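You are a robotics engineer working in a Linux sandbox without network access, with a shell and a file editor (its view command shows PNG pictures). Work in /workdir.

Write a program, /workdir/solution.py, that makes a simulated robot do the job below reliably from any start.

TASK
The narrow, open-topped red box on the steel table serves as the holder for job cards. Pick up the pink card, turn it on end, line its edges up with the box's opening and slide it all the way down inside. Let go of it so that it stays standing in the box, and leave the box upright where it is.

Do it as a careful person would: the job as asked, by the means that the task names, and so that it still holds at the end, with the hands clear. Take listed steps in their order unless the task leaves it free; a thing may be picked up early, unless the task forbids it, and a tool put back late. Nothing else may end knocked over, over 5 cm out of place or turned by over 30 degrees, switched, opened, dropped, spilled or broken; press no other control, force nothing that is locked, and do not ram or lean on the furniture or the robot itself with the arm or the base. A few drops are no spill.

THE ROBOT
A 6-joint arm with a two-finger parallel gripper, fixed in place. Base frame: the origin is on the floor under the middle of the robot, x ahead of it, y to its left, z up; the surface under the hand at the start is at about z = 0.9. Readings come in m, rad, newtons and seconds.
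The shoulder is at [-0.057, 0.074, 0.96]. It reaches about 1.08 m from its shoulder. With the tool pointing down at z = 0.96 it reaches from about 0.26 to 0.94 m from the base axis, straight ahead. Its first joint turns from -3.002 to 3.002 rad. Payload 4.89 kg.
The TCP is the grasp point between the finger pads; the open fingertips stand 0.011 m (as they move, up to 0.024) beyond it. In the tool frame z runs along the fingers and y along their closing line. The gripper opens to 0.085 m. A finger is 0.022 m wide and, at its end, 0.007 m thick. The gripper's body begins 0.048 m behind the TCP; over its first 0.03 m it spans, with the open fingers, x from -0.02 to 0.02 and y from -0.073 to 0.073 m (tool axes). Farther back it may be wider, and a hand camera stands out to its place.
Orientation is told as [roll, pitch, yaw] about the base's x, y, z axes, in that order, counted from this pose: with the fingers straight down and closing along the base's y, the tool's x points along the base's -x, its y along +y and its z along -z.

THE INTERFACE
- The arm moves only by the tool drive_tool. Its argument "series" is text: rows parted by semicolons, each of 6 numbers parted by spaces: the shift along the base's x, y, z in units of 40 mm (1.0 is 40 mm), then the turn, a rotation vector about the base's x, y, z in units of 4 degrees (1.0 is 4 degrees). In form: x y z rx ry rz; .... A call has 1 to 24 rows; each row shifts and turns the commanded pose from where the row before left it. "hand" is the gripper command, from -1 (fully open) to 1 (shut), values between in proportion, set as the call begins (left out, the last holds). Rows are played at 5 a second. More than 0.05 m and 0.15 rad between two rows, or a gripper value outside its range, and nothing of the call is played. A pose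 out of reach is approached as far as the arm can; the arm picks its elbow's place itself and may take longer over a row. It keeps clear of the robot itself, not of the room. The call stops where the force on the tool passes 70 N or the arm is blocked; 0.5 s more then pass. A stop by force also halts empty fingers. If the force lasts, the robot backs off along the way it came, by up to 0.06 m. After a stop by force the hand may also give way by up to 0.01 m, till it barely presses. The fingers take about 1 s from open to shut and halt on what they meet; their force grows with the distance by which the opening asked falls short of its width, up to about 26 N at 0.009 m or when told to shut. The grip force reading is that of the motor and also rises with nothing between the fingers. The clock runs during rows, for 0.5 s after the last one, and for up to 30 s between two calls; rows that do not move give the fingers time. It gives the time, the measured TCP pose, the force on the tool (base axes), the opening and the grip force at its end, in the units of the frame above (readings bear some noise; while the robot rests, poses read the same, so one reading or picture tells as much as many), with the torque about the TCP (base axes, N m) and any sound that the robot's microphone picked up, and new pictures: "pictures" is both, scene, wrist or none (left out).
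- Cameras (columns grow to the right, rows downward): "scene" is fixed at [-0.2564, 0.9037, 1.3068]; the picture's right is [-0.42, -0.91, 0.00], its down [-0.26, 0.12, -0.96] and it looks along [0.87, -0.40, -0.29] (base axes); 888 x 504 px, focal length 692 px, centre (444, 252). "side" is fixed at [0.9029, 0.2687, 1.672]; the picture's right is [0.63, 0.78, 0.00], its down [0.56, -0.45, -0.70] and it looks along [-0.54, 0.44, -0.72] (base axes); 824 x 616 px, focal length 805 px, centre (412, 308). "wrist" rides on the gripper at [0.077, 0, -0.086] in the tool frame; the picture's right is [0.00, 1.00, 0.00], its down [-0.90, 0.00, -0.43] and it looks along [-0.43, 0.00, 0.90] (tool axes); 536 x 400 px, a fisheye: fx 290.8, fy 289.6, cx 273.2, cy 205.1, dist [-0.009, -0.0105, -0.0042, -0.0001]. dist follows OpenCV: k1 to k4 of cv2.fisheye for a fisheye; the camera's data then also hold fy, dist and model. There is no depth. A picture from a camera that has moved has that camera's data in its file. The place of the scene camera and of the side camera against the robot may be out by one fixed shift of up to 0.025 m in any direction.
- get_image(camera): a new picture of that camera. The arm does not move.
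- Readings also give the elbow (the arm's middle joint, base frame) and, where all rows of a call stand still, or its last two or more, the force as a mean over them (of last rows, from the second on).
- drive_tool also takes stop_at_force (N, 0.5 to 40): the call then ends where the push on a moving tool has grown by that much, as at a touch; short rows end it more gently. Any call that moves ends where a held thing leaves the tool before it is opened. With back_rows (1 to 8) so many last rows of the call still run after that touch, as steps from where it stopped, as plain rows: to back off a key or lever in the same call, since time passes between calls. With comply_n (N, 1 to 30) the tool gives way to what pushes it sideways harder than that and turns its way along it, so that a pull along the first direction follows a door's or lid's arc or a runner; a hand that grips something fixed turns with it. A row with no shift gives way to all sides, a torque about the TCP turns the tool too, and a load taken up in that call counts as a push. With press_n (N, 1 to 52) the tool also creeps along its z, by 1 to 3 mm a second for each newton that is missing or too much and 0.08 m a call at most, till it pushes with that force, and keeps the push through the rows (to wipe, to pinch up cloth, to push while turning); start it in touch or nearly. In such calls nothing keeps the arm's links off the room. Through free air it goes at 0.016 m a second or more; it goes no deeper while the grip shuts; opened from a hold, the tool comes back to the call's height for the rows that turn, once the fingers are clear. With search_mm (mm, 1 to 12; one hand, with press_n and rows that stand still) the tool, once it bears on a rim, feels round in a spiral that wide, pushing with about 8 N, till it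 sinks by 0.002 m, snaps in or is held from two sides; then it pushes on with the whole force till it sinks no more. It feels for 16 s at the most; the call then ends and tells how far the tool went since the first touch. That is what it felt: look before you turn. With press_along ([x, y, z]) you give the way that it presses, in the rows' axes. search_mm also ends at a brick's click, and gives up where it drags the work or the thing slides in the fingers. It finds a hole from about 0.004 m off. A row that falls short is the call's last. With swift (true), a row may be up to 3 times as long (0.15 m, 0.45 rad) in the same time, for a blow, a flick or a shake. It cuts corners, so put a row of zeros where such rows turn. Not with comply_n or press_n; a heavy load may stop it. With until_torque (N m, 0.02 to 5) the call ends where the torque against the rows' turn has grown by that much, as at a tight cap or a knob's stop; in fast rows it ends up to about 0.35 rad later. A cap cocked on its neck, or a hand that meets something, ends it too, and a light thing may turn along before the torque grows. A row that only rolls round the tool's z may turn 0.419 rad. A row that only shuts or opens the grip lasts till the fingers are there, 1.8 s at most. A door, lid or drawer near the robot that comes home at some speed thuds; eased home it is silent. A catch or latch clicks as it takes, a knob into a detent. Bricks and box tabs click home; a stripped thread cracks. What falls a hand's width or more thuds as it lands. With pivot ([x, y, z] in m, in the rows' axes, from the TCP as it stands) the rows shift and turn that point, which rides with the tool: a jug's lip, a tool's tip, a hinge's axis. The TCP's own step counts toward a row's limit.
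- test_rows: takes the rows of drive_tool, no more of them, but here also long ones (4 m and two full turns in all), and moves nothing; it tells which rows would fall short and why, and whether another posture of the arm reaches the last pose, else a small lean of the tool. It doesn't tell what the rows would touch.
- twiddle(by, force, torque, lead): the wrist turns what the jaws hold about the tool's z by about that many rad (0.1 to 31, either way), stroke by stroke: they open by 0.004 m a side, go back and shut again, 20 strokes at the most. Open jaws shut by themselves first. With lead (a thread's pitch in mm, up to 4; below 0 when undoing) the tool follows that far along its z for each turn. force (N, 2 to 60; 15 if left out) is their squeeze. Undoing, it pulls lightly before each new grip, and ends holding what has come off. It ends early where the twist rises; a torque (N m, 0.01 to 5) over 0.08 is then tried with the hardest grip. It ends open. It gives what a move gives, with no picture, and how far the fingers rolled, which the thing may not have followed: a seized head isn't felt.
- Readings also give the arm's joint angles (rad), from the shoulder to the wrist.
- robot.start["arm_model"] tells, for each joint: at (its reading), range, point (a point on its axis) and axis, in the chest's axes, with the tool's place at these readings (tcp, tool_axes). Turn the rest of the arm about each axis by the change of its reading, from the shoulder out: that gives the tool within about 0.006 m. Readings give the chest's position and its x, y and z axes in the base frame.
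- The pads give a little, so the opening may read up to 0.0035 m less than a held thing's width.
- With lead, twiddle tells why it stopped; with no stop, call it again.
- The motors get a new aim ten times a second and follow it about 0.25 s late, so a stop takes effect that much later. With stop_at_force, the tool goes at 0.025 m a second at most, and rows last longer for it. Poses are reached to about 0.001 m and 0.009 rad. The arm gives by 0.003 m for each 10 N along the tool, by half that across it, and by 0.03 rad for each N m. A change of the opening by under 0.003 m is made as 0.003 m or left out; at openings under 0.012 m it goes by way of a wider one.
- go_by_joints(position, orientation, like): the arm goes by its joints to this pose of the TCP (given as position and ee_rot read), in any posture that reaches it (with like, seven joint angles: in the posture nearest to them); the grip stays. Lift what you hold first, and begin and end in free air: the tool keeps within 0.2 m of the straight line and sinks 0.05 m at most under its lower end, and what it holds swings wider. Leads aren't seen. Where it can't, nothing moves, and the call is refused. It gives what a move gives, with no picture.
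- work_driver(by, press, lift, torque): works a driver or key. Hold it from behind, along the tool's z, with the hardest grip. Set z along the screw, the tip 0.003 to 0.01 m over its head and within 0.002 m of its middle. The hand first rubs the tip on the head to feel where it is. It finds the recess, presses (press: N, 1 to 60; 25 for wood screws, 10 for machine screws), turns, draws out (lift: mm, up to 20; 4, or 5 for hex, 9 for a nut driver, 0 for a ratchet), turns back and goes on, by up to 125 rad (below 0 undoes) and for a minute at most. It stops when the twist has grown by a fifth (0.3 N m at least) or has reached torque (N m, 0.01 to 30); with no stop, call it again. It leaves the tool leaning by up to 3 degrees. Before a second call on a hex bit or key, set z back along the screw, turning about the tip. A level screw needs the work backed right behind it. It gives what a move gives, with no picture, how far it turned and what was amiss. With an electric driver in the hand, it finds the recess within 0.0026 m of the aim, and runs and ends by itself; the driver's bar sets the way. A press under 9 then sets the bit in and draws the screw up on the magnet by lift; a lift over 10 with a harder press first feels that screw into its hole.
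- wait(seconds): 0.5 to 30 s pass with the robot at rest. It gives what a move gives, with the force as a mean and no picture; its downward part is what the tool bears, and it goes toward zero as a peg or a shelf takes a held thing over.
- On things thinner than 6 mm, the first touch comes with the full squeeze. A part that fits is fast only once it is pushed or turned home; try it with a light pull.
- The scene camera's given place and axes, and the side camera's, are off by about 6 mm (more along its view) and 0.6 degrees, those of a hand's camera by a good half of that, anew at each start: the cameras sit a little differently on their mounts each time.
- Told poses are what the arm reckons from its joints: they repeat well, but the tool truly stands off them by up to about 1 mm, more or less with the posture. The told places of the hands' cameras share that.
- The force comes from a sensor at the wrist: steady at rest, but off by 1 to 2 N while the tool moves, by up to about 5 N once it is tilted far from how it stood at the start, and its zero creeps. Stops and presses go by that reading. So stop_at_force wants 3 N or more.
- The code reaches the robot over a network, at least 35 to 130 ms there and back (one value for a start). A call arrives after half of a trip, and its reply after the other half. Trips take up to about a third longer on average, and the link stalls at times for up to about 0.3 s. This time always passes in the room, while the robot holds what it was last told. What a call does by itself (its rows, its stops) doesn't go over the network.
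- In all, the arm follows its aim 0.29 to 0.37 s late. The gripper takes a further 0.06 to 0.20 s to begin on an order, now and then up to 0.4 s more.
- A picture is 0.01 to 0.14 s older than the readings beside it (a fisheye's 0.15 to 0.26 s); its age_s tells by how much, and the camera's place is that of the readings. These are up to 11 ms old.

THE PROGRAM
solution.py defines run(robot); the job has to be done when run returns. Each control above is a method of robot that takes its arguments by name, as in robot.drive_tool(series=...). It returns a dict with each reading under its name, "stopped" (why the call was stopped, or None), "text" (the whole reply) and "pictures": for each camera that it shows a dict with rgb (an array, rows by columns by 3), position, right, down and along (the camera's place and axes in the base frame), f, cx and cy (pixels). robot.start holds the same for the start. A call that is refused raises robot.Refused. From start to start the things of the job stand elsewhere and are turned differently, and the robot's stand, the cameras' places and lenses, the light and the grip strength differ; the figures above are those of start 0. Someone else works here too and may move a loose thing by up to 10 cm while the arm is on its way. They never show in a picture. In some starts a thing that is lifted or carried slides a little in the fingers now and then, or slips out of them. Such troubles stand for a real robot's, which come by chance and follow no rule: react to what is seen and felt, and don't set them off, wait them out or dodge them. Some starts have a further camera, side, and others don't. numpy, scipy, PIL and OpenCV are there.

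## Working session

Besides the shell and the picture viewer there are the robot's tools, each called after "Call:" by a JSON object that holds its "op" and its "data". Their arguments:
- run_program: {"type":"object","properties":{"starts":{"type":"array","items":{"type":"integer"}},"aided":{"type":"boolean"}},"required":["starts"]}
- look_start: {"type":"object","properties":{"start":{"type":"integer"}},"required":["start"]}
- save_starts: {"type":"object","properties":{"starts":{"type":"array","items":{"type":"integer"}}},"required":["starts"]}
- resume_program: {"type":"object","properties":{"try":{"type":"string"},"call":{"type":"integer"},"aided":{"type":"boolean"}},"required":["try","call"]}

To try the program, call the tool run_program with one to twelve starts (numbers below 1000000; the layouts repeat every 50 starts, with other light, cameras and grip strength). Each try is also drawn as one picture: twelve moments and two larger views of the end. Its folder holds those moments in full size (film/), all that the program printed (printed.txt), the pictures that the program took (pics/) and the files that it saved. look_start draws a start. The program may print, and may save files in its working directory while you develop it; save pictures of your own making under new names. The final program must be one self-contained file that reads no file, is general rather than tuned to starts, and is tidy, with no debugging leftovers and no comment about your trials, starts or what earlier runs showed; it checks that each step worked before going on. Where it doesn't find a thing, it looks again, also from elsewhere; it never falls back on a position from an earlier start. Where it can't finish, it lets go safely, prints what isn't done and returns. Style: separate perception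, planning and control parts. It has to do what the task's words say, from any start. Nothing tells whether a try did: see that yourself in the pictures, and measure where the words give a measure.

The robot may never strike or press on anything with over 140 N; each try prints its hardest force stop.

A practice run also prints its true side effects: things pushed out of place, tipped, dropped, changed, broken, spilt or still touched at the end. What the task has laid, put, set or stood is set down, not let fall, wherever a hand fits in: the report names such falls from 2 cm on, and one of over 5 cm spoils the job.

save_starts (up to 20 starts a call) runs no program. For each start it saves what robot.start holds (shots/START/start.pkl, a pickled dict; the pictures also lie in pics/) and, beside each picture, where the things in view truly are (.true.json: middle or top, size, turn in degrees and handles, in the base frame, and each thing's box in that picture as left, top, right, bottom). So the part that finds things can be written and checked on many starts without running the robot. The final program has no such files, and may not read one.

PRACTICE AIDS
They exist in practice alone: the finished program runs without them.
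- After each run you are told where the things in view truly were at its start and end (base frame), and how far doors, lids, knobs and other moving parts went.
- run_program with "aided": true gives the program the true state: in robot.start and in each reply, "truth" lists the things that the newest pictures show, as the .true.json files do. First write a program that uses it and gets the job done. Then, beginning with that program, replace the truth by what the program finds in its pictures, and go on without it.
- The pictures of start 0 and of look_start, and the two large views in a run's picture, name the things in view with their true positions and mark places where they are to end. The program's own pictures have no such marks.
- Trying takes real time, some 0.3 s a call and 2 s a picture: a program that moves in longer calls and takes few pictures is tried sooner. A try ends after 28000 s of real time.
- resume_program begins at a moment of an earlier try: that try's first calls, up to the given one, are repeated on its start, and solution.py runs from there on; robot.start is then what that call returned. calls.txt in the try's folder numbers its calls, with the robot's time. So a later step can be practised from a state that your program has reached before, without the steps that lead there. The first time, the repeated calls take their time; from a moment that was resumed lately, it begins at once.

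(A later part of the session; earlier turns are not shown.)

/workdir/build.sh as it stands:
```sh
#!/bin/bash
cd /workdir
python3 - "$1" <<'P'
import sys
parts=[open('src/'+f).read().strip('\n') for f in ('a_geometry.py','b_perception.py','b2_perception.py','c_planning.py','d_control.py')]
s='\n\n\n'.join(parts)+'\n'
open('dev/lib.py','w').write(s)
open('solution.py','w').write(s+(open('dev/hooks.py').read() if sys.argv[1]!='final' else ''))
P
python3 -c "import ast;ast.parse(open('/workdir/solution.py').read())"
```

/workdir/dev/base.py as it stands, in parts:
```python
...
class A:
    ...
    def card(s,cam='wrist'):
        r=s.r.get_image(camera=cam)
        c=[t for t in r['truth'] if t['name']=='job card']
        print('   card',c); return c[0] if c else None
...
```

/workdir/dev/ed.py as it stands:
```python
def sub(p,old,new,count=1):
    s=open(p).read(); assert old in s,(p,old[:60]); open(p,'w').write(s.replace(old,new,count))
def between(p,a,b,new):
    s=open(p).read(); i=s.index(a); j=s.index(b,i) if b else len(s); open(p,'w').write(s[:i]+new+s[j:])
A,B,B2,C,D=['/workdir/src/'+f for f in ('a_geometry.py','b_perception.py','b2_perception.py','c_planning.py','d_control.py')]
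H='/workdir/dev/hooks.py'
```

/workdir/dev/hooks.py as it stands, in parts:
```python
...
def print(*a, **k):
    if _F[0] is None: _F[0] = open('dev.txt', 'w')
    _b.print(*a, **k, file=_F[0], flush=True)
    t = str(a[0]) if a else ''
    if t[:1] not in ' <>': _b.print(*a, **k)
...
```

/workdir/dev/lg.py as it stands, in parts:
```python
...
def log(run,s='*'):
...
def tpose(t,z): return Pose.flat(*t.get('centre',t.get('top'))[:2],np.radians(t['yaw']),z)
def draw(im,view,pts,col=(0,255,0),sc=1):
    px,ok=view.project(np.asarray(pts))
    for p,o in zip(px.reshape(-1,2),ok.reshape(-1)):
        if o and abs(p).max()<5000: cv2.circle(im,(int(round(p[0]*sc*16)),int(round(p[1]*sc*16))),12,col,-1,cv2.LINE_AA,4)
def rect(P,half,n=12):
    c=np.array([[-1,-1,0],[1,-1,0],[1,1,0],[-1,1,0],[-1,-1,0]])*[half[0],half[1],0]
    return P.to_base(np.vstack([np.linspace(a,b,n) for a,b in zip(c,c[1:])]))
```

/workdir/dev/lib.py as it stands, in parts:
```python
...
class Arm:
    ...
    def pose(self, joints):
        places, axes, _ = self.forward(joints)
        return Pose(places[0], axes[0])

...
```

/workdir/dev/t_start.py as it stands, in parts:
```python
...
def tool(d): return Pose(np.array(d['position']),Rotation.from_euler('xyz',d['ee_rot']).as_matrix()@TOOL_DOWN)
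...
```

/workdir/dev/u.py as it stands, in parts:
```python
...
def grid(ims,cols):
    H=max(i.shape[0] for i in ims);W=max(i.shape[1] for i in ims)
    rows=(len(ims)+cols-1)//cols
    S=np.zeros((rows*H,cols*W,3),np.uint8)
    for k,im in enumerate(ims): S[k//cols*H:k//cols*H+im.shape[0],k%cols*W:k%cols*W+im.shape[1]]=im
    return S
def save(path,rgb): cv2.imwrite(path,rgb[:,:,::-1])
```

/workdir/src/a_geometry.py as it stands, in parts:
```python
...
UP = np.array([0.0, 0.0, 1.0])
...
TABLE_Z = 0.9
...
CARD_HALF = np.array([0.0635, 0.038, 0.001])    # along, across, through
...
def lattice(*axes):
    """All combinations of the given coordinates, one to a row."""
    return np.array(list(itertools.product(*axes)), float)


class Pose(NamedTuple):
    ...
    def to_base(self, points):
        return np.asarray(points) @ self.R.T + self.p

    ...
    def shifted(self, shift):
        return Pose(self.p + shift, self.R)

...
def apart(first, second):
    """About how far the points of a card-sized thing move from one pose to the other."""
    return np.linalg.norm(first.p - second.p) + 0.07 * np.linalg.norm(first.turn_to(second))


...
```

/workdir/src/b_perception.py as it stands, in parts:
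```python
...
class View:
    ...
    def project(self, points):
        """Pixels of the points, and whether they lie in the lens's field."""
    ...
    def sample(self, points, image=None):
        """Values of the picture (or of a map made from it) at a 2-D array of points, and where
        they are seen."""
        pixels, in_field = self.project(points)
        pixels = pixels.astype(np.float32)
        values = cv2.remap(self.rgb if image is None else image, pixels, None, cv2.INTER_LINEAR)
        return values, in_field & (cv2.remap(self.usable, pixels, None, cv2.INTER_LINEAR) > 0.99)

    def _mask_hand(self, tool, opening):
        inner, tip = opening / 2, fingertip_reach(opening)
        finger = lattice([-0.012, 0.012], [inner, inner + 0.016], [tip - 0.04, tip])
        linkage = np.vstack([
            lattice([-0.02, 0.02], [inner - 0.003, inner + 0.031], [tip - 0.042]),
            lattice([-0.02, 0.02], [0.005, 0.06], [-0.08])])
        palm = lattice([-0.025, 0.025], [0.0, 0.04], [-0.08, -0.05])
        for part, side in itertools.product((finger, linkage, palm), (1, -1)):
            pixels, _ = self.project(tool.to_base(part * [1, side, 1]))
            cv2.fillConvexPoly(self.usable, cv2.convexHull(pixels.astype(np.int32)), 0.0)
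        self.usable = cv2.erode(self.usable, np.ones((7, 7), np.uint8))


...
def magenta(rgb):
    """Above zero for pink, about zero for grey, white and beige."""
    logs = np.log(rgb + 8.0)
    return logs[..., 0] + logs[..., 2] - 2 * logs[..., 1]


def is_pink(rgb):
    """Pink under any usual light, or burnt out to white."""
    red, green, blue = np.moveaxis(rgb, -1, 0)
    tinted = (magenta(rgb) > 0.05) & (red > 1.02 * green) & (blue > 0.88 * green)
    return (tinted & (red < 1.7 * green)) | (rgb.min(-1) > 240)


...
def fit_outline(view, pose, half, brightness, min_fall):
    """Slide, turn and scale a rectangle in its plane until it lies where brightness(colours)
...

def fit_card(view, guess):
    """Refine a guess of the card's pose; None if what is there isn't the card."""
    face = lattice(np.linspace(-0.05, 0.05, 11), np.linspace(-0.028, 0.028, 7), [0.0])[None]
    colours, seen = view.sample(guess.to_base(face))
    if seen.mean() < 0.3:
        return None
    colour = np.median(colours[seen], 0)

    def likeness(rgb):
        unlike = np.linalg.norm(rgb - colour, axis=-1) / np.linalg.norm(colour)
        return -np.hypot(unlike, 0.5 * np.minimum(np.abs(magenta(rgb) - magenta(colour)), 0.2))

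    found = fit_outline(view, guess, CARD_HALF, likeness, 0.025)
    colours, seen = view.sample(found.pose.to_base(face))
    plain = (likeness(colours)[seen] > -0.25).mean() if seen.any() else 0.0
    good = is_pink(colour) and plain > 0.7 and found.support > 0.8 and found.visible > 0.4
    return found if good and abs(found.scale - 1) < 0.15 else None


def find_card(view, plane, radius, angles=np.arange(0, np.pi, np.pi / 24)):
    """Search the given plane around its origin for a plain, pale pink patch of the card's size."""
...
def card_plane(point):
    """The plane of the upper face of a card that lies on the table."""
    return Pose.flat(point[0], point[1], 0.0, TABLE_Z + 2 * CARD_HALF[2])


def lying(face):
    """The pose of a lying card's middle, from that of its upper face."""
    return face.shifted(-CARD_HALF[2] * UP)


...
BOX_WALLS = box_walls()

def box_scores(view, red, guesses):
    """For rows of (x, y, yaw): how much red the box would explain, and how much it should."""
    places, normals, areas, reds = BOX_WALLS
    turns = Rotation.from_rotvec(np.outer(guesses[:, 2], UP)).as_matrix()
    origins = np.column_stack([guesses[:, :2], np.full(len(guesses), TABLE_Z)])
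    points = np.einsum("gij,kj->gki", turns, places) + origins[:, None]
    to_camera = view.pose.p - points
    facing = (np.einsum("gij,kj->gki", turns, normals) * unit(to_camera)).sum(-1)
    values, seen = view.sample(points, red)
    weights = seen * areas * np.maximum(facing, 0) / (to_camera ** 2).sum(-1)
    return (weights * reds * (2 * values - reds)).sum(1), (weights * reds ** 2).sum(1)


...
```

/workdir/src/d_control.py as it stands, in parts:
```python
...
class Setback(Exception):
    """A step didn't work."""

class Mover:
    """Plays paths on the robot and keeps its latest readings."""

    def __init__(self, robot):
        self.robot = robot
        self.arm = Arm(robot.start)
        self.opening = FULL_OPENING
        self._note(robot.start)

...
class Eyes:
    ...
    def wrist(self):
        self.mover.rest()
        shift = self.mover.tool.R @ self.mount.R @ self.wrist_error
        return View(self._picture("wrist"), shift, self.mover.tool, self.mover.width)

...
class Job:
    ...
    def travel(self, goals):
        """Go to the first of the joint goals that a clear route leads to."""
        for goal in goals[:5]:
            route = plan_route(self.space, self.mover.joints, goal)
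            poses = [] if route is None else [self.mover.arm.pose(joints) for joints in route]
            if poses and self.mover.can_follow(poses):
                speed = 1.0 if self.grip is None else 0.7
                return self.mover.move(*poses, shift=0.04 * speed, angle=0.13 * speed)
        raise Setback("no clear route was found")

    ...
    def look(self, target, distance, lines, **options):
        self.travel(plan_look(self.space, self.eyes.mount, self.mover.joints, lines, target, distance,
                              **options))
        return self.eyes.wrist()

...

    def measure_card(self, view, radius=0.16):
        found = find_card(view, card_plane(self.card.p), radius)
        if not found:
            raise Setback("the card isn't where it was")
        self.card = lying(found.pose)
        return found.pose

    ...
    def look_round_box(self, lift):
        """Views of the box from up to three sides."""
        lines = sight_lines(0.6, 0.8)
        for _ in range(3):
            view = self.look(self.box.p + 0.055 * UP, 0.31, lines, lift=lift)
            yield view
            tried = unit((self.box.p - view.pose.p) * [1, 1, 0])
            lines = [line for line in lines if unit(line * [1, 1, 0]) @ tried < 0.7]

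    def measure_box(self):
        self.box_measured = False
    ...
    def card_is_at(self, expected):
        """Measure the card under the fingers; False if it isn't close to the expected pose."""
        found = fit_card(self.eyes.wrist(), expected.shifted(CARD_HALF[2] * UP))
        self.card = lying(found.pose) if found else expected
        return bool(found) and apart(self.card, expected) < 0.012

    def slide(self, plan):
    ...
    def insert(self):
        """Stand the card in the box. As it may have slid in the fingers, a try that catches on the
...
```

Call:
{"op": "run_program", "data": {"starts": [51,79,52,59,76,100,103,105], "aided": true}}

```text
start 51: the program ran to its end; ended at 2463 s after 1449 calls; force stops 0; side effects: none; picture: runs/028_start51/film.png
truly, at the start (base frame, m): job card middle [0.299, 0.314, 0.901], turned -72.0 degrees; tea box top [0.53, 0.412, 0.903], turned 86.0 degrees; tea box middle [0.53, 0.412, 0.939], turned 86.0 degrees; type plate middle [0.6, 0.237, 0.902], turned 0.0 degrees
truly, at the end (base frame, m): 
Setback: a move was stopped (stopped in row 10: the held thing left the tool; the commanded pose is now the measured one).
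Setback: a move was stopped (stopped in row 11: the held thing left the tool; the commanded pose is now the measured one).
Setback: the card didn't come to lie over the edge.
Setback: the card didn't come to lie over the edge.
Setback: the card didn't come to lie over the edge.
Setback: the card didn't come to lie over the edge.
Setback: the card didn't come to lie over the edge.
Setback: the card didn't come to lie over the edge.
Setback: the card didn't come to lie over the edge.
Setback: the card didn't come to lie over the edge.
Not done: the card isn't seen standing in the box.
END tilt 180 [0.9, 0.902]

start 79: the program ran to its end; ended at 221 s after 156 calls; force stops 0; side effects: none; picture: runs/028_start79/film.png
truly, at the start (base frame, m): job card middle [0.46, 0.439, 0.901], turned -178.0 degrees; tea box top [0.372, 0.631, 0.903], turned 139.0 degrees; type plate middle [0.6, 0.42, 0.902], turned 0.0 degrees; tea box middle [0.372, 0.631, 0.939], turned 139.0 degrees; steel setting plate middle [0.517, 0.018, 0.909], turned -4.0 degrees; vernier caliper middle [0.603, -0.001, 0.92], turned 29.0 degrees
truly, at the end (base frame, m): job card middle [0.358, 0.611, 0.966], turned -131.0 degrees; tea box top [0.372, 0.631, 0.903], turned 139.0 degrees; tea box middle [0.372, 0.631, 0.939], turned 139.0 degrees; type plate middle [0.6, 0.42, 0.902], turned 0.0 degrees
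truly, parts that move: caliper slide slides from 0 (shut) to 140 (open) mm: 0 at the start, 0 to 0 on the way, 0 at the end
Setback: the card isn't seen standing in the box.
Setback: the card wasn't found.
Done: the card stands in the box.
END tilt 82 [0.903, 1.029]

start 52: the program ran to its end; ended at 190 s after 159 calls; force stops 0; side effects: none; picture: runs/028_start52/film.png
truly, at the start (base frame, m): job card middle [0.417, 0.57, 0.901], turned -99.0 degrees; tea box top [0.541, 0.905, 0.903], turned 20.0 degrees; type plate middle [0.53, 0.48, 0.902], turned 0.0 degrees; steel setting plate middle [0.448, 0.077, 0.909], turned -4.0 degrees; vernier caliper middle [0.534, 0.058, 0.92], turned 29.0 degrees; caliper slide middle [0.432, 0.011, 0.923], slid to 0.0 (shut 0.0, open 0.14)
truly, at the end (base frame, m): job card middle [0.362, 0.432, 0.901], turned 167.0 degrees; tea box top [0.541, 0.905, 0.903], turned 20.0 degrees; tea box middle [0.541, 0.905, 0.939], turned 20.0 degrees; type plate middle [0.53, 0.48, 0.902], turned 0.0 degrees
truly, parts that move: caliper slide slides from 0 (shut) to 140 (open) mm: 0 at the start, 0 to 0 on the way, 0 at the end
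Setback: a move was stopped (stopped in row 13: the held thing left the tool; the commanded pose is now the measured one).
Setback: no clear route was found.
Setback: no clear route was found.
Setback: no clear route was found.
Setback: no clear route was found.
Setback: no clear route was found.
Setback: no clear route was found.
Setback: no clear route was found.
Setback: no clear route was found.
Setback: no clear route was found.
Not done: the card isn't seen standing in the box.
END tilt 0 [0.9, 0.902]

start 59: the program ran to its end; ended at 227 s after 156 calls; force stops 0; side effects: none; picture: runs/028_start59/film.png
truly, at the start (base frame, m): job card middle [0.393, 0.548, 0.901], turned -17.0 degrees; tea box top [0.405, 0.78, 0.903], turned 95.0 degrees
truly, at the end (base frame, m): job card middle [0.38, 0.782, 0.966], turned 5.0 degrees; tea box top [0.405, 0.78, 0.903], turned 94.0 degrees; tea box middle [0.405, 0.78, 0.939], turned 94.0 degrees; type plate middle [0.65, 0.519, 0.902], turned 0.0 degrees
truly, parts that move: caliper slide slides from 0 (shut) to 140 (open) mm: 0 at the start, 0 to 0 on the way, 0 at the end
Setback: a move was stopped (stopped in row 11: the held thing left the tool; the commanded pose is now the measured one).
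Done: the card stands in the box.
END tilt 98 [0.903, 1.029]

start 76: the program ran to its end; ended at 372 s after 243 calls; force stops 0; side effects: none; picture: runs/028_start76/film.png
truly, at the start (base frame, m): job card middle [0.365, 0.627, 0.901], turned 72.0 degrees; tea box top [0.651, 0.63, 0.903], turned -141.0 degrees; steel setting plate middle [0.596, 0.077, 0.909], turned -4.0 degrees; caliper slide middle [0.58, 0.011, 0.923], slid to 0.0 (shut 0.0, open 0.14); vernier caliper middle [0.682, 0.058, 0.92], turned 29.0 degrees
truly, at the end (base frame, m): job card middle [0.641, 0.653, 0.966], turned -51.0 degrees; tea box top [0.651, 0.63, 0.903], turned -141.0 degrees; tea box middle [0.651, 0.63, 0.939], turned -141.0 degrees; type plate middle [0.679, 0.48, 0.902], turned 0.0 degrees
truly, parts that move: caliper slide slides from 0 (shut) to 140 (open) mm: 0 at the start, 0 to 0 on the way, 0 at the end; fixture power switch turns from 0 (shut) to 90 (open) degrees: 0 at the start, 0 to 0 on the way, 0 at the end; arbor press lever turns from 0 (shut) to 85 (open) degrees: -0 at the start, -0 to -0 on the way, -0 at the end; arbor press ram slides from 0 (shut) to 42 (open) mm: -0 at the start, -0 to -0 on the way, -0 at the end
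Setback: a move was stopped (stopped in row 10: the held thing left the tool; the commanded pose is now the measured one).
Setback: a move was stopped (stopped in row 5: the held thing left the tool; the commanded pose is now the measured one).
Done: the card stands in the box.
END tilt 98 [0.903, 1.029]

start 100: the program ran to its end; ended at 269 s after 165 calls; force stops 0; side effects: none; picture: runs/028_start100/film.png
truly, at the start (base frame, m): job card middle [0.431, 0.558, 0.901], turned 107.0 degrees; tea box top [0.676, 0.827, 0.903], turned 62.0 degrees
truly, at the end (base frame, m): job card middle [0.655, 0.839, 0.966], turned 152.0 degrees; tea box top [0.676, 0.827, 0.903], turned 62.0 degrees; tea box middle [0.676, 0.827, 0.939], turned 62.0 degrees; fixture test button middle [0.995, 0.75, 1.02], slid to -0.0 (shut 0.0, open 0.005); fixture power switch middle [0.995, 0.6, 1.024], turned to 0.0 degrees (shut 0.0, open 90.0); type plate middle [0.728, 0.38, 0.902], turned 0.0 degrees
truly, parts that move: fixture test button slides from 0 (shut) to 5 (open) mm: -0 at the start, -0 to -0 on the way, -0 at the end; fixture power switch turns from 0 (shut) to 90 (open) degrees: 0 at the start, 0 to 0 on the way, 0 at the end; front toggle clamp turns from 0 (shut) to 80 (open) degrees: -0 at the start, -0 to -0 on the way, -0 at the end
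Setback: a move was stopped (stopped in row 24: the held thing left the tool; the commanded pose is now the measured one).
Done: the card stands in the box.
END tilt 97 [0.903, 1.029]

start 103: the program ran to its end; ended at 144 s after 95 calls; force stops 0; side effects: none; picture: runs/028_start103/film.png
truly, at the start (base frame, m): job card middle [0.283, 0.598, 0.901], turned 121.0 degrees; tea box top [0.71, 0.724, 0.903], turned -141.0 degrees; type plate middle [0.6, 0.529, 0.902], turned 0.0 degrees; steel setting plate middle [0.517, 0.127, 0.909], turned -4.0 degrees; vernier caliper middle [0.603, 0.108, 0.92], turned 29.0 degrees; caliper slide middle [0.501, 0.061, 0.923], slid to 0.0 (shut 0.0, open 0.14)
truly, at the end (base frame, m): job card middle [0.728, 0.707, 0.966], turned -50.0 degrees; tea box top [0.71, 0.724, 0.903], turned -141.0 degrees; tea box middle [0.71, 0.724, 0.939], turned -141.0 degrees; type plate middle [0.6, 0.529, 0.902], turned 0.0 degrees; fixture test button middle [0.995, 0.8, 1.02], slid to -0.0 (shut 0.0, open 0.005); fixture power switch middle [0.995, 0.65, 1.024], turned to 0.0 degrees (shut 0.0, open 90.0)
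truly, parts that move: caliper slide slides from 0 (shut) to 140 (open) mm: 0 at the start, 0 to 0 on the way, 0 at the end; fixture power switch turns from 0 (shut) to 90 (open) degrees: 0 at the start, 0 to 0 on the way, 0 at the end; fixture test button slides from 0 (shut) to 5 (open) mm: -0 at the start, -0 to -0 on the way, -0 at the end; front toggle clamp turns from 0 (shut) to 80 (open) degrees: -0 at the start, -0 to -0 on the way, -0 at the end; arbor press lever turns from 0 (shut) to 85 (open) degrees: -0 at the start, -0 to -0 on the way, -0 at the end; arbor press ram slides from 0 (shut) to 42 (open) mm: -0 at the start, -0 to -0 on the way, -0 at the end
Done: the card stands in the box.
END tilt 84 [0.903, 1.029]

start 105: the program ran to its end; ended at 158 s after 107 calls; force stops 0; side effects: none; picture: runs/028_start105/film.png
truly, at the start (base frame, m): job card middle [0.493, 0.241, 0.901], turned 144.0 degrees; tea box top [0.342, 0.514, 0.903], turned 8.0 degrees; vernier caliper middle [0.603, -0.076, 0.92], turned 29.0 degrees; steel setting plate middle [0.517, -0.057, 0.909], turned -4.0 degrees; caliper slide middle [0.501, -0.123, 0.923], slid to 0.0 (shut 0.0, open 0.14); type plate middle [0.6, 0.346, 0.902], turned 0.0 degrees
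truly, at the end (base frame, m): job card middle [0.341, 0.539, 0.966], turned 98.0 degrees; tea box middle [0.342, 0.514, 0.939], turned 8.0 degrees; type plate middle [0.6, 0.346, 0.902], turned 0.0 degrees
truly, parts that move: caliper slide slides from 0 (shut) to 140 (open) mm: 0 at the start, 0 to 0 on the way, 0 at the end
Done: the card stands in the box.
END tilt 97 [0.903, 1.029]
```

```bash
cd /workdir; grep -n "Setback" runs/028_start51/dev.txt | head -4; n=$(grep -n "Setback" runs/028_start51/dev.txt | sed -n 2p | cut -d: -f1); sed -n "$((n-6)),$((n+105))p" runs/028_start51/dev.txt | grep -v picture | cut -c1-210
```

```text
118:Setback: a move was stopped (stopped in row 10: the held thing left the tool; the commanded pose is now the measured one).
221:Setback: a move was stopped (stopped in row 11: the held thing left the tool; the commanded pose is now the measured one).
436:Setback: the card didn't come to lie over the edge.
652:Setback: the card didn't come to lie over the edge.
      TRUE job card [0.525 0.478 1.068] yaw 151.0 tilt 86 [1.004, 1.133] 
    #159 t235.2 rows11  [0.5231, 0.4194, 1.1236] F [0.6, -0.9, -1.3] w 0.0 22.9 stopped in row 11: the held thing left the tool; the commanded pose is now the measured one 
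      TRUE job card [0.417 0.37  0.901] yaw -4.0 tilt 180 [0.9, 0.902] INHAND [ 163.9  -48.7 -117.6] ext 0.127
<<< line_up cpu 0.8 | card - | box err 0.5 -0.7 mm 0.3 deg | edge 0.2578 2.54  | werr [1.3735 2.1946]
<< insert cpu 0.8 | card - | box err 0.5 -0.7 mm 0.3 deg | edge 0.2578 2.54  | werr [1.3735 2.1946]
< attempt cpu 6.9 | card - | box err 0.5 -0.7 mm 0.3 deg | edge 0.2578 2.54  | werr [1.3735 2.1946]
Setback: a move was stopped (stopped in row 11: the held thing left the tool; the commanded pose is now the measured one).
> put_back
< put_back cpu 0.0 | card - | box err 0.5 -0.7 mm 0.3 deg | edge 0.2578 2.54  | werr [1.3735 2.1946]
> clear_hand
>> let_go
    #160 t237.6 rows6 {'hand': 0.58} [0.5231, 0.4196, 1.1236] F [0.3, -0.9, -1.4] w 0.0179 0.0  
    #161 t239.4 rows5  [0.5221, 0.4193, 1.1636] F [0.1, -1.3, -1.1] w 0.0179 0.1  
<< let_go cpu 0.0 | card - | box err 0.5 -0.7 mm 0.3 deg | edge 0.2578 2.54  | werr [1.3735 2.1946]
< clear_hand cpu 0.0 | card - | box err 0.5 -0.7 mm 0.3 deg | edge 0.2578 2.54  | werr [1.3735 2.1946]
> attempt
>>> inspect_box
    #163 t241.3 rows5  [0.5185, 0.4855, 1.1566] F [0.3, -0.5, -0.7] w 0.0179 0.0  
    #167 t246.9 rows18  [0.4556, 0.4267, 1.156] F [-0.1, 0.4, -1.2] w 0.0179 0.1  
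    #171 t250.8 rows9  [0.4923, 0.3484, 1.157] F [0.2, 0.6, -0.5] w 0.0179 0.1  
<<< inspect_box cpu 1.3 | card - | box err -0.4 -0.9 mm 0.4 deg | edge 0.2578 2.54  | werr [1.3735 2.1946]
>> take_from_table
>>> spot_things
<<< spot_things cpu 1.0 | card err -0.6 -0.2 mm -0.4 deg | box err -0.4 -0.9 mm 0.4 deg | edge 0.2578 2.54 depth 0.1746 | werr [1.3735 2.1946]
>>> look_at_card
    #179 t258.2 rows11  [0.4519, 0.3514, 1.0716] F [0.9, -0.5, 0.4] w 0.0179 0.1  
<<< look_at_card cpu 0.2 | card err 0.4 -0.3 mm -0.4 deg | box err -0.4 -0.9 mm 0.4 deg | edge 0.2578 2.54 depth 0.1756 | werr [1.3735 2.1946]
>>> measure_box
    #183 t261.9 rows8  [0.5206, 0.3314, 1.1663] F [0.5, 0.1, -0.7] w 0.0179 0.0  
<<< measure_box cpu 0.6 | card err 0.4 -0.3 mm -0.4 deg | box err -0.4 0.7 mm 0.4 deg | edge 0.2578 2.54 depth 0.1756 | werr [1.3735 2.1946]
>>> bring_to_edge
    plan_approach pick c2.14 y0.45 yaw-1 sl42 s1 slide cost 0.98 hold -0 (0.417 0.370 -4) (0.414 0.440 -4) (0.299 0.434 -4) (0.298 0.454 -1) (0.254 0.453 -1)
>>>> slide
    #186 t268.8 rows6 {'hand': -0.32} [0.5206, 0.3314, 1.1662] F [0.6, 0.2, -0.7] w 0.056 0.0  
    #188 t274.6 rows24  [0.437, 0.3674, 0.9813] F [0.5, -0.6, -0.2] w 0.056 0.1  
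>>>>> card_is_at
<<<<< card_is_at cpu 0.0 | card err -0.5 0.8 mm -0.3 deg | box err -0.4 0.7 mm 0.4 deg | edge 0.2578 2.54 depth 0.1748 | werr [1.3735 2.1946]
    #191 t276.9 rows2  [0.4365, 0.3691, 0.952] F [-0.2, -0.4, -0.4] w 0.056 0.0  
    #192 t280.1 rows13 {'stop_at_force': 4.0} [0.4374, 0.3698, 0.9222] F [0.5, 0.0, -0.3] w 0.056 0.0 stopped in row 13: the force on the tool changed by as much as was asked; the commanded pose now lies on the
    #193 t282.0 rows6 {'press_n': 11.0} [0.4375, 0.37, 0.9214] F [-1.7, -0.6, 9.5] w 0.0568 1.9  
      TRUE job card [0.417 0.371 0.901] yaw -4.0 tilt 180 [0.9, 0.902] 
>>>>> card_is_at
<<<<< card_is_at cpu 0.0 | card err -0.5 -0.2 mm -0.3 deg | box err -0.4 0.7 mm 0.4 deg | edge 0.2578 2.54 depth 0.1748 | werr [1.3735 2.1946]
    #196 t285.1 rows6  [0.4372, 0.3697, 0.9324] F [0.4, -0.1, -0.8] w 0.056 0.1  
    #197 t286.4 rows3  [0.437, 0.3694, 0.9827] F [0.8, -0.2, -0.6] w 0.056 0.2  
<<<< slide cpu 0.3 | card err -0.5 -0.2 mm -0.3 deg | box err -0.4 0.7 mm 0.4 deg | edge 0.2578 2.54 depth 0.1748 | werr [1.3735 2.1946]
>>>> look_at_card
    #199 t292.3 rows24  [0.4824, 0.3777, 1.0611] F [1.1, -0.7, -0.3] w 0.056 0.1  
    #200 t294.0 rows5  [0.489, 0.3739, 1.0685] F [1.0, -1.4, -0.2] w 0.056 0.0  
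<<<< look_at_card cpu 0.3 | card err 0.6 -1.3 mm -0.4 deg | box err -0.4 0.7 mm 0.4 deg | edge 0.2578 2.54 depth 0.1758 | werr [1.3735 2.1946]
    plan_approach pick c2.14 y0.45 yaw-1 sl42 s1 slide cost 0.98 hold -0 (0.418 0.370 -4) (0.415 0.440 -4) (0.299 0.434 -4) (0.298 0.454 -1) (0.254 0.452 -1)
>>>> slide
    #203 t299.7 rows6 {'hand': -0.32} [0.489, 0.3739, 1.0686] F [0.9, -1.4, -0.5] w 0.056 0.0  
    #205 t305.6 rows24  [0.4366, 0.3854, 1.0167] F [0.9, -0.1, 0.0] w 0.056 0.1  
    #206 t307.3 rows5  [0.4377, 0.3677, 0.9823] F [0.5, -0.2, -0.5] w 0.056 0.0  
>>>>> card_is_at
<<<<< card_is_at cpu 0.0 | card err -0.5 -0.0 mm -0.4 deg | box err -0.4 0.7 mm 0.4 deg | edge 0.2578 2.54 depth 0.1747 | werr [1.3735 2.1946]
    #209 t309.8 rows3  [0.4367, 0.3699, 0.9516] F [0.8, -0.5, -0.5] w 0.056 0.1  
    #210 t312.9 rows13 {'stop_at_force': 4.0} [0.4367, 0.3698, 0.922] F [0.0, -0.1, 0.5] w 0.056 0.1 stopped in row 13: the force on the tool changed by as much as was asked; the commanded pose now lies on the 
      TRUE job card [0.417 0.37  0.901] yaw -4.0 tilt 180 [0.9, 0.902] 
    #211 t314.8 rows6 {'press_n': 11.0} [0.4367, 0.3697, 0.9215] F [-1.9, -0.5, 11.4] w 0.0571 2.5  
>>>>> card_is_at
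<<<<< card_is_at cpu 0.0 | card err -0.5 1.0 mm -0.4 deg | box err -0.4 0.7 mm 0.4 deg | edge 0.2578 2.54 depth 0.1747 | werr [1.3735 2.1946]
    #214 t317.0 rows6  [0.437, 0.3697, 0.9235] F [0.3, -0.3, -0.5] w 0.056 0.0 stopped in row 3: the held thing left the tool; the commanded pose is now the measured one 
    #215 t318.3 rows3  [0.4364, 0.3695, 0.9736] F [0.2, -0.4, -1.0] w 0.056 0.0  
<<<< slide cpu 0.3 | card err -0.5 1.0 mm -0.4 deg | box err -0.4 0.7 mm 0.4 deg | edge 0.2578 2.54 depth 0.1747 | werr [1.3735 2.1946]
>>>> look_at_card
    #217 t324.2 rows24  [0.4813, 0.3771, 1.0618] F [0.7, -1.2, 0.0] w 0.056 0.1  
    #218 t326.0 rows5  [0.4892, 0.3742, 1.0696] F [0.8, -1.5, -0.2] w 0.056 0.1  
<<<< look_at_card cpu 0.4 | card err 0.8 -0.3 mm -0.1 deg | box err -0.4 0.7 mm 0.4 deg | edge 0.2578 2.54 depth 0.1760 | werr [1.3735 2.1946]
    plan_approach pick c2.14 y0.45 yaw-1 sl42 s1 slide cost 0.98 hold -0 (0.418 0.370 -4) (0.415 0.440 -4) (0.299 0.435 -4) (0.298 0.455 -1) (0.254 0.453 -1)
>>>> slide
    #221 t331.9 rows6 {'hand': -0.32} [0.4891, 0.3743, 1.0696] F [0.7, -1.3, -0.2] w 0.056 0.1  
    #223 t337.8 rows24  [0.4376, 0.3849, 1.0166] F [0.6, -0.7, 0.3] w 0.056 0.1  
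    #224 t339.5 rows5  [0.4381, 0.368, 0.9817] F [-0.1, -0.4, -0.4] w 0.056 0.1  
>>>>> card_is_at
<<<<< card_is_at cpu 0.0 | card err -0.3 0.8 mm -0.1 deg | box err -0.4 0.7 mm 0.4 deg | edge 0.2578 2.54 depth 0.1749 | werr [1.3735 2.1946]
    #227 t341.8 rows2  [0.4363, 0.3697, 0.9517] F [0.6, -0.1, -0.4] w 0.056 0.1  
    #228 t345.0 rows13 {'stop_at_force': 4.0} [0.4365, 0.3702, 0.922] F [0.7, -0.2, 0.7] w 0.056 0.0 stopped in row 13: the force on the tool changed by as much as was asked; the commanded pose now lies on the 
    #229 t346.9 rows6 {'press_n': 11.0} [0.4363, 0.3699, 0.9217] F [-1.8, -1.1, 11.7] w 0.0571 2.6  
>>>>> card_is_at
<<<<< card_is_at cpu 0.0 | card err -0.3 0.8 mm -0.1 deg | box err -0.4 0.7 mm 0.4 deg | edge 0.2578 2.54 depth 0.1749 | werr [1.3735 2.1946]
    #232 t349.1 rows6  [0.4362, 0.3703, 0.9236] F [0.4, 0.0, -0.8] w 0.056 0.0 stopped in row 3: the held thing left the tool; the commanded pose is now the measured one 
    #233 t350.4 rows3  [0.4364, 0.3701, 0.9735] F [0.6, 0.5, -0.8] w 0.056 0.1  
<<<< slide cpu 0.3 | card err -0.3 0.8 mm -0.1 deg | box err -0.4 0.7 mm 0.4 deg | edge 0.2578 2.54 depth 0.1749 | werr [1.3735 2.1946]
>>>> look_at_card
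    #235 t356.4 rows24  [0.4814, 0.3762, 1.0621] F [0.9, -0.5, -0.6] w 0.056 0.2  
    #236 t358.3 rows6  [0.4892, 0.3733, 1.0696] F [0.8, -0.6, -0.1] w 0.056 0.0  
<<<< look_at_card cpu 0.4 | card err 1.0 -0.1 mm -0.1 deg | box err -0.4 0.7 mm 0.4 deg | edge 0.2578 2.54 depth 0.1762 | werr [1.3735 2.1946]
    plan_approach pick c2.14 y0.45 yaw-1 sl42 s1 slide cost 0.98 hold -0 (0.418 0.370 -4) (0.415 0.440 -4) (0.299 0.435 -4) (0.298 0.455 -1) (0.254 0.453 -1)
>>>> slide
    #239 t364.1 rows6 {'hand': -0.32} [0.4892, 0.3734, 1.0696] F [0.9, -0.8, -0.3] w 0.056 0.1  
    #241 t370.1 rows24  [0.4377, 0.3784, 1.0203] F [0.7, -0.3, 0.1] w 0.056 0.1  
    #242 t372.1 rows6  [0.4376, 0.3689, 0.9818] F [0.2, -0.5, -0.4] w 0.056 0.1  
>>>>> card_is_at
```

```bash
cd /workdir; n=$(grep -n "Setback" runs/028_start52/dev.txt | sed -n 1p | cut -d: -f1); sed -n "$((n-12)),$((n+60))p" runs/028_start52/dev.txt | grep -v picture | cut -c1-230; python dev/t_pr.py "[(28,79)]"
```

```text
      TRUE job card [0.25  0.53  0.903] yaw -172.0 tilt 0 [0.901, 0.904] 
    #74 t105.9 rows5  [0.1983, 0.5298, 0.9773] F [1.0, 2.7, -2.8] w 0.0024 29.7  
      TRUE job card [0.25  0.528 0.977] yaw -172.0 tilt 0 [0.976, 0.979] INHAND [-0.1 -1.3 -0.3] ext 0.002
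<<< grasp cpu 0.0 | card - | box err -1.4 1.8 mm -0.0 deg | edge 0.2620 2.89  | werr [0.5976 1.5288]
<< take_from_table cpu 10.0 | card - | box err -1.4 1.8 mm -0.0 deg | edge 0.2620 2.89  | werr [0.5976 1.5288]
>> insert
>>> line_up
    #76 t109.5 rows24  [0.3591, 0.5164, 0.9986] F [1.6, 2.2, -1.8] w 0.0 27.0 stopped in row 13: the held thing left the tool; the commanded pose is now the measured one 
      TRUE job card [0.362 0.432 0.901] yaw 167.0 tilt 0 [0.9, 0.902] INHAND [ -36.6 -118.3  -22.3] ext 0.084
<<< line_up cpu 0.5 | card - | box err -1.4 1.8 mm -0.0 deg | edge 0.2620 2.89  | werr [0.5976 1.5288]
<< insert cpu 0.5 | card - | box err -1.4 1.8 mm -0.0 deg | edge 0.2620 2.89  | werr [0.5976 1.5288]
< attempt cpu 10.5 | card - | box err -1.4 1.8 mm -0.0 deg | edge 0.2620 2.89  | werr [0.5976 1.5288]
Setback: a move was stopped (stopped in row 13: the held thing left the tool; the commanded pose is now the measured one).
> put_back
< put_back cpu 0.0 | card - | box err -1.4 1.8 mm -0.0 deg | edge 0.2620 2.89  | werr [0.5976 1.5288]
> clear_hand
>> let_go
    #77 t111.9 rows6 {'hand': 0.58} [0.3592, 0.5168, 0.9985] F [1.7, 2.0, -1.5] w 0.018 0.0  
    #78 t113.6 rows5  [0.3588, 0.5158, 1.0388] F [1.5, 1.2, -2.2] w 0.018 0.1  
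<< let_go cpu 0.0 | card - | box err -1.4 1.8 mm -0.0 deg | edge 0.2620 2.89  | werr [0.5976 1.5288]
< clear_hand cpu 0.0 | card - | box err -1.4 1.8 mm -0.0 deg | edge 0.2620 2.89  | werr [0.5976 1.5288]
> attempt
>>> inspect_box
    #80 t116.9 rows12  [0.3913, 0.8514, 1.1011] F [-0.5, 0.4, -1.4] w 0.018 0.1  
    #84 t120.4 rows7  [0.4878, 0.7994, 1.1346] F [-1.0, 0.3, -1.1] w 0.018 0.1  
<<< inspect_box cpu 0.2 | card err3 [177.6 474.8  65.5] tilt 90 | box err -1.4 1.8 mm -0.0 deg | edge 0.2620 2.89 depth 0.3226 | werr [0.5976 1.5288]
< attempt cpu 0.2 | card err3 [177.6 474.8  65.5] tilt 90 | box err -1.4 1.8 mm -0.0 deg | edge 0.2620 2.89 depth 0.3226 | werr [0.5976 1.5288]
Setback: no clear route was found.
> put_back
< put_back cpu 0.0 | card err3 [177.6 474.8  65.5] tilt 90 | box err -1.4 1.8 mm -0.0 deg | edge 0.2620 2.89 depth 0.3226 | werr [0.5976 1.5288]
> clear_hand
>> let_go
    #87 t123.4 rows5  [0.4875, 0.7995, 1.1733] F [-1.0, 0.0, -1.2] w 0.018 0.0  
<< let_go cpu 0.0 | card err3 [177.6 474.8  65.5] tilt 90 | box err -1.4 1.8 mm -0.0 deg | edge 0.2620 2.89 depth 0.3226 | werr [0.5976 1.5288]
< clear_hand cpu 0.0 | card err3 [177.6 474.8  65.5] tilt 90 | box err -1.4 1.8 mm -0.0 deg | edge 0.2620 2.89 depth 0.3226 | werr [0.5976 1.5288]
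> attempt
>>> inspect_box
    #89 t124.7 rows2  [0.4874, 0.7996, 1.1353] F [-1.7, 0.8, -0.3] w 0.018 0.1  
    #93 t129.1 rows7  [0.3912, 0.8518, 1.0993] F [-0.4, 0.6, -1.0] w 0.018 0.1  
<<< inspect_box cpu 0.2 | card err3 [177.6 474.8  65.5] tilt 90 | box err -1.4 1.8 mm -0.0 deg | edge 0.2620 2.89 depth 0.3226 | werr [0.5976 1.5288]
< attempt cpu 0.2 | card err3 [177.6 474.8  65.5] tilt 90 | box err -1.4 1.8 mm -0.0 deg | edge 0.2620 2.89 depth 0.3226 | werr [0.5976 1.5288]
Setback: no clear route was found.
> put_back
< put_back cpu 0.0 | card err3 [177.6 474.8  65.5] tilt 90 | box err -1.4 1.8 mm -0.0 deg | edge 0.2620 2.89 depth 0.3226 | werr [0.5976 1.5288]
> clear_hand
>> let_go
    #96 t133.0 rows5  [0.391, 0.8518, 1.1405] F [-0.7, 0.8, -1.5] w 0.018 0.1  
<< let_go cpu 0.0 | card err3 [177.6 474.8  65.5] tilt 90 | box err -1.4 1.8 mm -0.0 deg | edge 0.2620 2.89 depth 0.3226 | werr [0.5976 1.5288]
< clear_hand cpu 0.0 | card err3 [177.6 474.8  65.5] tilt 90 | box err -1.4 1.8 mm -0.0 deg | edge 0.2620 2.89 depth 0.3226 | werr [0.5976 1.5288]
> attempt
>>> inspect_box
    #98 t134.3 rows2  [0.3908, 0.8511, 1.1006] F [-0.2, 1.3, -1.1] w 0.018 0.1  
    #102 t137.8 rows7  [0.4873, 0.7994, 1.1351] F [-1.1, 0.3, -0.8] w 0.018 0.0  
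<<< inspect_box cpu 0.2 | card err3 [177.6 474.8  65.5] tilt 90 | box err -1.4 1.8 mm -0.0 deg | edge 0.2620 2.89 depth 0.3226 | werr [0.5976 1.5288]
< attempt cpu 0.2 | card err3 [177.6 474.8  65.5] tilt 90 | box err -1.4 1.8 mm -0.0 deg | edge 0.2620 2.89 depth 0.3226 | werr [0.5976 1.5288]
Setback: no clear route was found.
> put_back
< put_back cpu 0.0 | card err3 [177.6 474.8  65.5] tilt 90 | box err -1.4 1.8 mm -0.0 deg | edge 0.2620 2.89 depth 0.3226 | werr [0.5976 1.5288]
> clear_hand
>> let_go
    #105 t140.8 rows5  [0.4873, 0.7997, 1.1741] F [-1.4, 0.5, -0.9] w 0.018 0.3  
<< let_go cpu 0.0 | card err3 [177.6 474.8  65.5] tilt 90 | box err -1.4 1.8 mm -0.0 deg | edge 0.2620 2.89 depth 0.3226 | werr [0.5976 1.5288]
< clear_hand cpu 0.0 | card err3 [177.6 474.8  65.5] tilt 90 | box err -1.4 1.8 mm -0.0 deg | edge 0.2620 2.89 depth 0.3226 | werr [0.5976 1.5288]
> attempt
>>> inspect_box
    #107 t142.1 rows2  [0.4875, 0.7998, 1.135] F [-1.4, 0.4, -0.6] w 0.018 0.1  
[0.3725 0.6302 0.9   ]
28 79 3 0.8s None true ([0.358, 0.611, 0.966], 82, [0.903, 1.029])
[0.3727 0.6299 0.9   ]
28 79 3 0.7s None true ([0.358, 0.611, 0.966], 82, [0.903, 1.029])
[0.3721 0.6302 0.9   ]
28 79 3 0.8s (array([0.361, 0.611, 0.966]), 'tilt 81', 'ext 0.129') true ([0.358, 0.611, 0.966], 82, [0.903, 1.029])
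```

View /tmp/a.png

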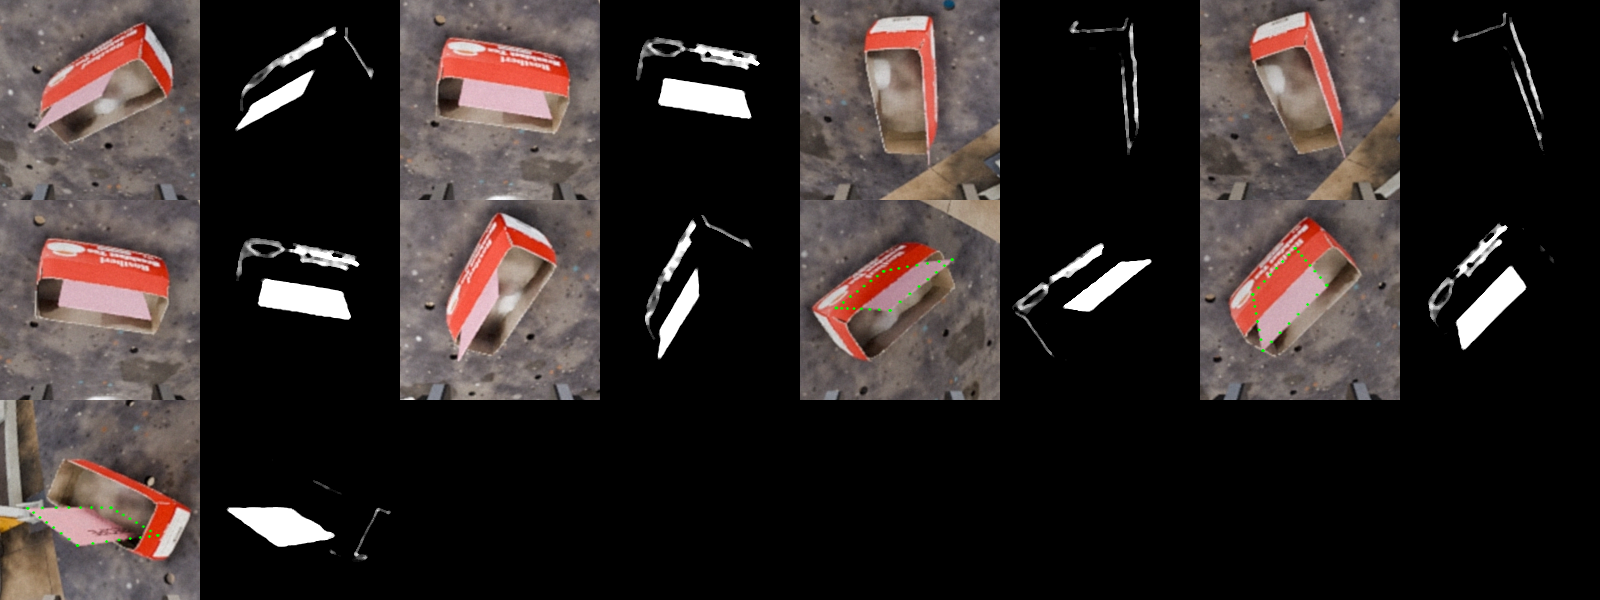

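```bash
cd /workdir; cat > dev/t_ci.py <<'E'
import sys,time; sys.path.insert(0,'/workdir/dev')
from lg import *
ims=[];bad=0;n=0
for run,s in eval(sys.argv[1]):
    L,_=log(run,s); t=None; k=0
    for e in L:
        t=e['T'].get('job card',t)
        if e['cam']=='wrist' and e['step'] and e['step'][-1]=='card_is_at' and t:
            T=tpose(t,TABLE_Z+0.002); v=e['view']; n+=1
            f=fit_card(v,T)
            if f is None:
                bad+=1;k+=1
                if k>2: continue
                face = lattice(np.linspace(-0.05, 0.05, 11), np.linspace(-0.028, 0.028, 7), [0.0])[None]
                c,seen=v.sample(T.to_base(face)); col=np.median(c[seen],0)
                lk=lambda rgb: -np.hypot(np.linalg.norm(rgb-col,axis=-1)/np.linalg.norm(col),0.5*np.minimum(np.abs(magenta(rgb)-magenta(col)),0.2))
                o=fit_outline(v,T,CARD_HALF,lk,0.025)
                print(run,s,e['n'],'seen %.2f'%seen.mean(),col,is_pink(col),'plain %.2f'%(lk(c)[seen]>-0.25).mean(),'sup %.2f vis %.2f sc %.2f'%o[1:])
                im=e['pic']['rgb'].copy(); im=(im*(0.6+0.4*v.usable[...,None])).astype(np.uint8); draw(im,v,rect(T,CARD_HALF,8)); ims.append(im)
print(bad,'of',n)
if ims: save('/tmp/a.png',grid(ims[:6],3))
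E
python dev/t_ci.py "[(28,s) for s in starts(28)]"
```

```text
28 51 195 seen 0.79 [183.1133 147.7207 163.7197] True plain 0.89 sup 0.81 vis 0.29 sc 1.00
28 51 213 seen 0.82 [195.5693 159.5068 176.1494] True plain 0.89 sup 0.75 vis 0.30 sc 1.00
28 76 107 seen 0.45 [196.4238 177.5557 160.3506] False plain 0.71 sup 0.25 vis 0.52 sc 0.91
64 of 191
```

View /tmp/a.png

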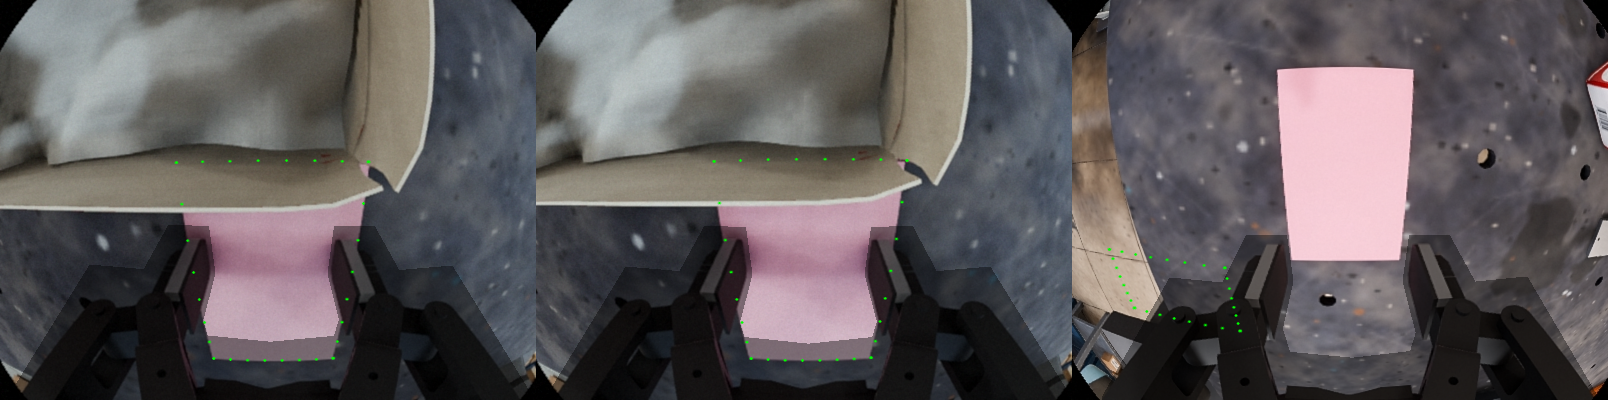

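```bash
cd /workdir; cp -r src /tmp/src_bak4; python - <<'E'
import sys; sys.path.insert(0,'dev')
from ed import *
sub(B,'''        for part, side in itertools.product((finger, linkage, palm), (1, -1)):
            pixels, _ = self.project(tool.to_base(part * [1, side, 1]))
            cv2.fillConvexPoly(self.usable, cv2.convexHull(pixels.astype(np.int32)), 0.0)
        self.usable = cv2.erode(self.usable, np.ones((7, 7), np.uint8))
''','''        for part, side in itertools.product((finger, linkage, palm), (1, -1)):
            self.mask(tool.to_base(part * [1, side, 1]))
        self.usable = cv2.erode(self.usable, np.ones((7, 7), np.uint8))
''')
sub(B,'''    def _mask_hand(self''','''    def mask(self, points):
        """Leave out what lies behind the convex body that the points span."""
        pixels, _ = self.project(points)
        cv2.fillConvexPoly(self.usable, cv2.convexHull(pixels.astype(np.int32)), 0.0)

    def _mask_hand(self''')
sub(B,'''def fit_card(view, guess):
    """Refine a guess of the card's pose; None if what is there isn't the card."""
    face = lattice(np.linspace(-0.05, 0.05, 11), np.linspace(-0.028, 0.028, 7), [0.0])[None]
    colours, seen = view.sample(guess.to_base(face))
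''','''def face_colours(view, face):
    """Colours across the card's face, short of its outline, and where they are seen."""
    points = lattice(np.linspace(-0.05, 0.05, 11), np.linspace(-0.028, 0.028, 7), [0.0])
    return view.sample(face.to_base(points[None]))


def shows_card(view, face):
    """Whether some of the face shows, and all that does is pink."""
    colours, seen = face_colours(view, face)
    return seen.mean() > 0.15 and is_pink(colours)[seen].mean() > 0.9


def fit_card(view, guess):
    """Refine a guess of the card's pose; None if what is there isn't the card."""
    colours, seen = face_colours(view, guess)
''')
sub(B,"    colours, seen = view.sample(found.pose.to_base(face))\n","    colours, seen = face_colours(view, found.pose)\n")
sub(B,'''def box_scores(view''','''def mask_box(view, box):
    """Leave the box out of a wrist view."""
    view.mask(box.to_base(BOX_WALLS[0] * 1.07))


def box_scores(view''')
sub(D,'''        """Measure the card under the fingers; False if it isn't close to the expected pose."""
        found = fit_card(self.eyes.wrist(), expected.shifted(CARD_HALF[2] * UP))
        self.card = lying(found.pose) if found else expected
        return bool(found) and apart(self.card, expected) < 0.012
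''','''        """Measure the card under the fingers; False if it isn't close to the expected pose. Where
        the hand and the box hide its outline, its colour has to do."""
        view, face = self.eyes.wrist(), expected.shifted(CARD_HALF[2] * UP)
        mask_box(view, self.box)
        found = fit_card(view, face)
        self.card = lying(found.pose) if found else expected
        return apart(self.card, expected) < 0.012 if found else shows_card(view, face)
''')
sub(D,'''    def measure_card(self, view, radius=0.16):
        found = find_card(view, card_plane(self.card.p), radius)
''','''    def measure_card(self, view):
        if self.box_measured:
            mask_box(view, self.box)
        found = find_card(view, card_plane(self.card.p), 0.16)
''')
sub(D,'''class Mover:''','''class NoRoute(Setback):
    """A move couldn't be planned, so nothing has moved."""


class Mover:''')
sub(D,'raise Setback("no clear route was found")','raise NoRoute("no clear route was found")')
sub(D,'''            view = self.look(self.box.p + 0.055 * UP, 0.31, lines, lift=lift)
            yield view
''','''            try:
                view = self.look(self.box.p + 0.055 * UP, 0.31, lines, lift=lift)
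            except NoRoute:
                return
            yield view
''')
E
./build.sh dev
sed -i 's/v=e\[.view.\]; n+=1/v=e["view"]; n+=1; mask_box(v,e["job"]["box"])/; s/            if f is None:/            if f is None and shows_card(v,T): shown+=1\n            if f is None:/; s/^ims=\[\];/shown=0;ims=[];/; s/^print(bad,/print(shown,bad,/' dev/t_ci.py
python dev/t_ci.py "[(28,s) for s in starts(28)]"
```

```text
28 51 195 seen 0.61 [187.2734 155.8984 171.332 ] True plain 1.00 sup 1.00 vis 0.02 sc 1.01
28 51 213 seen 0.73 [197.2344 162.1973 177.6519] True plain 1.00 sup 1.00 vis 0.04 sc 1.00
28 76 107 seen 0.45 [196.4238 177.5557 160.3506] False plain 0.71 sup 0.25 vis 0.52 sc 0.91
55 56 of 191
```

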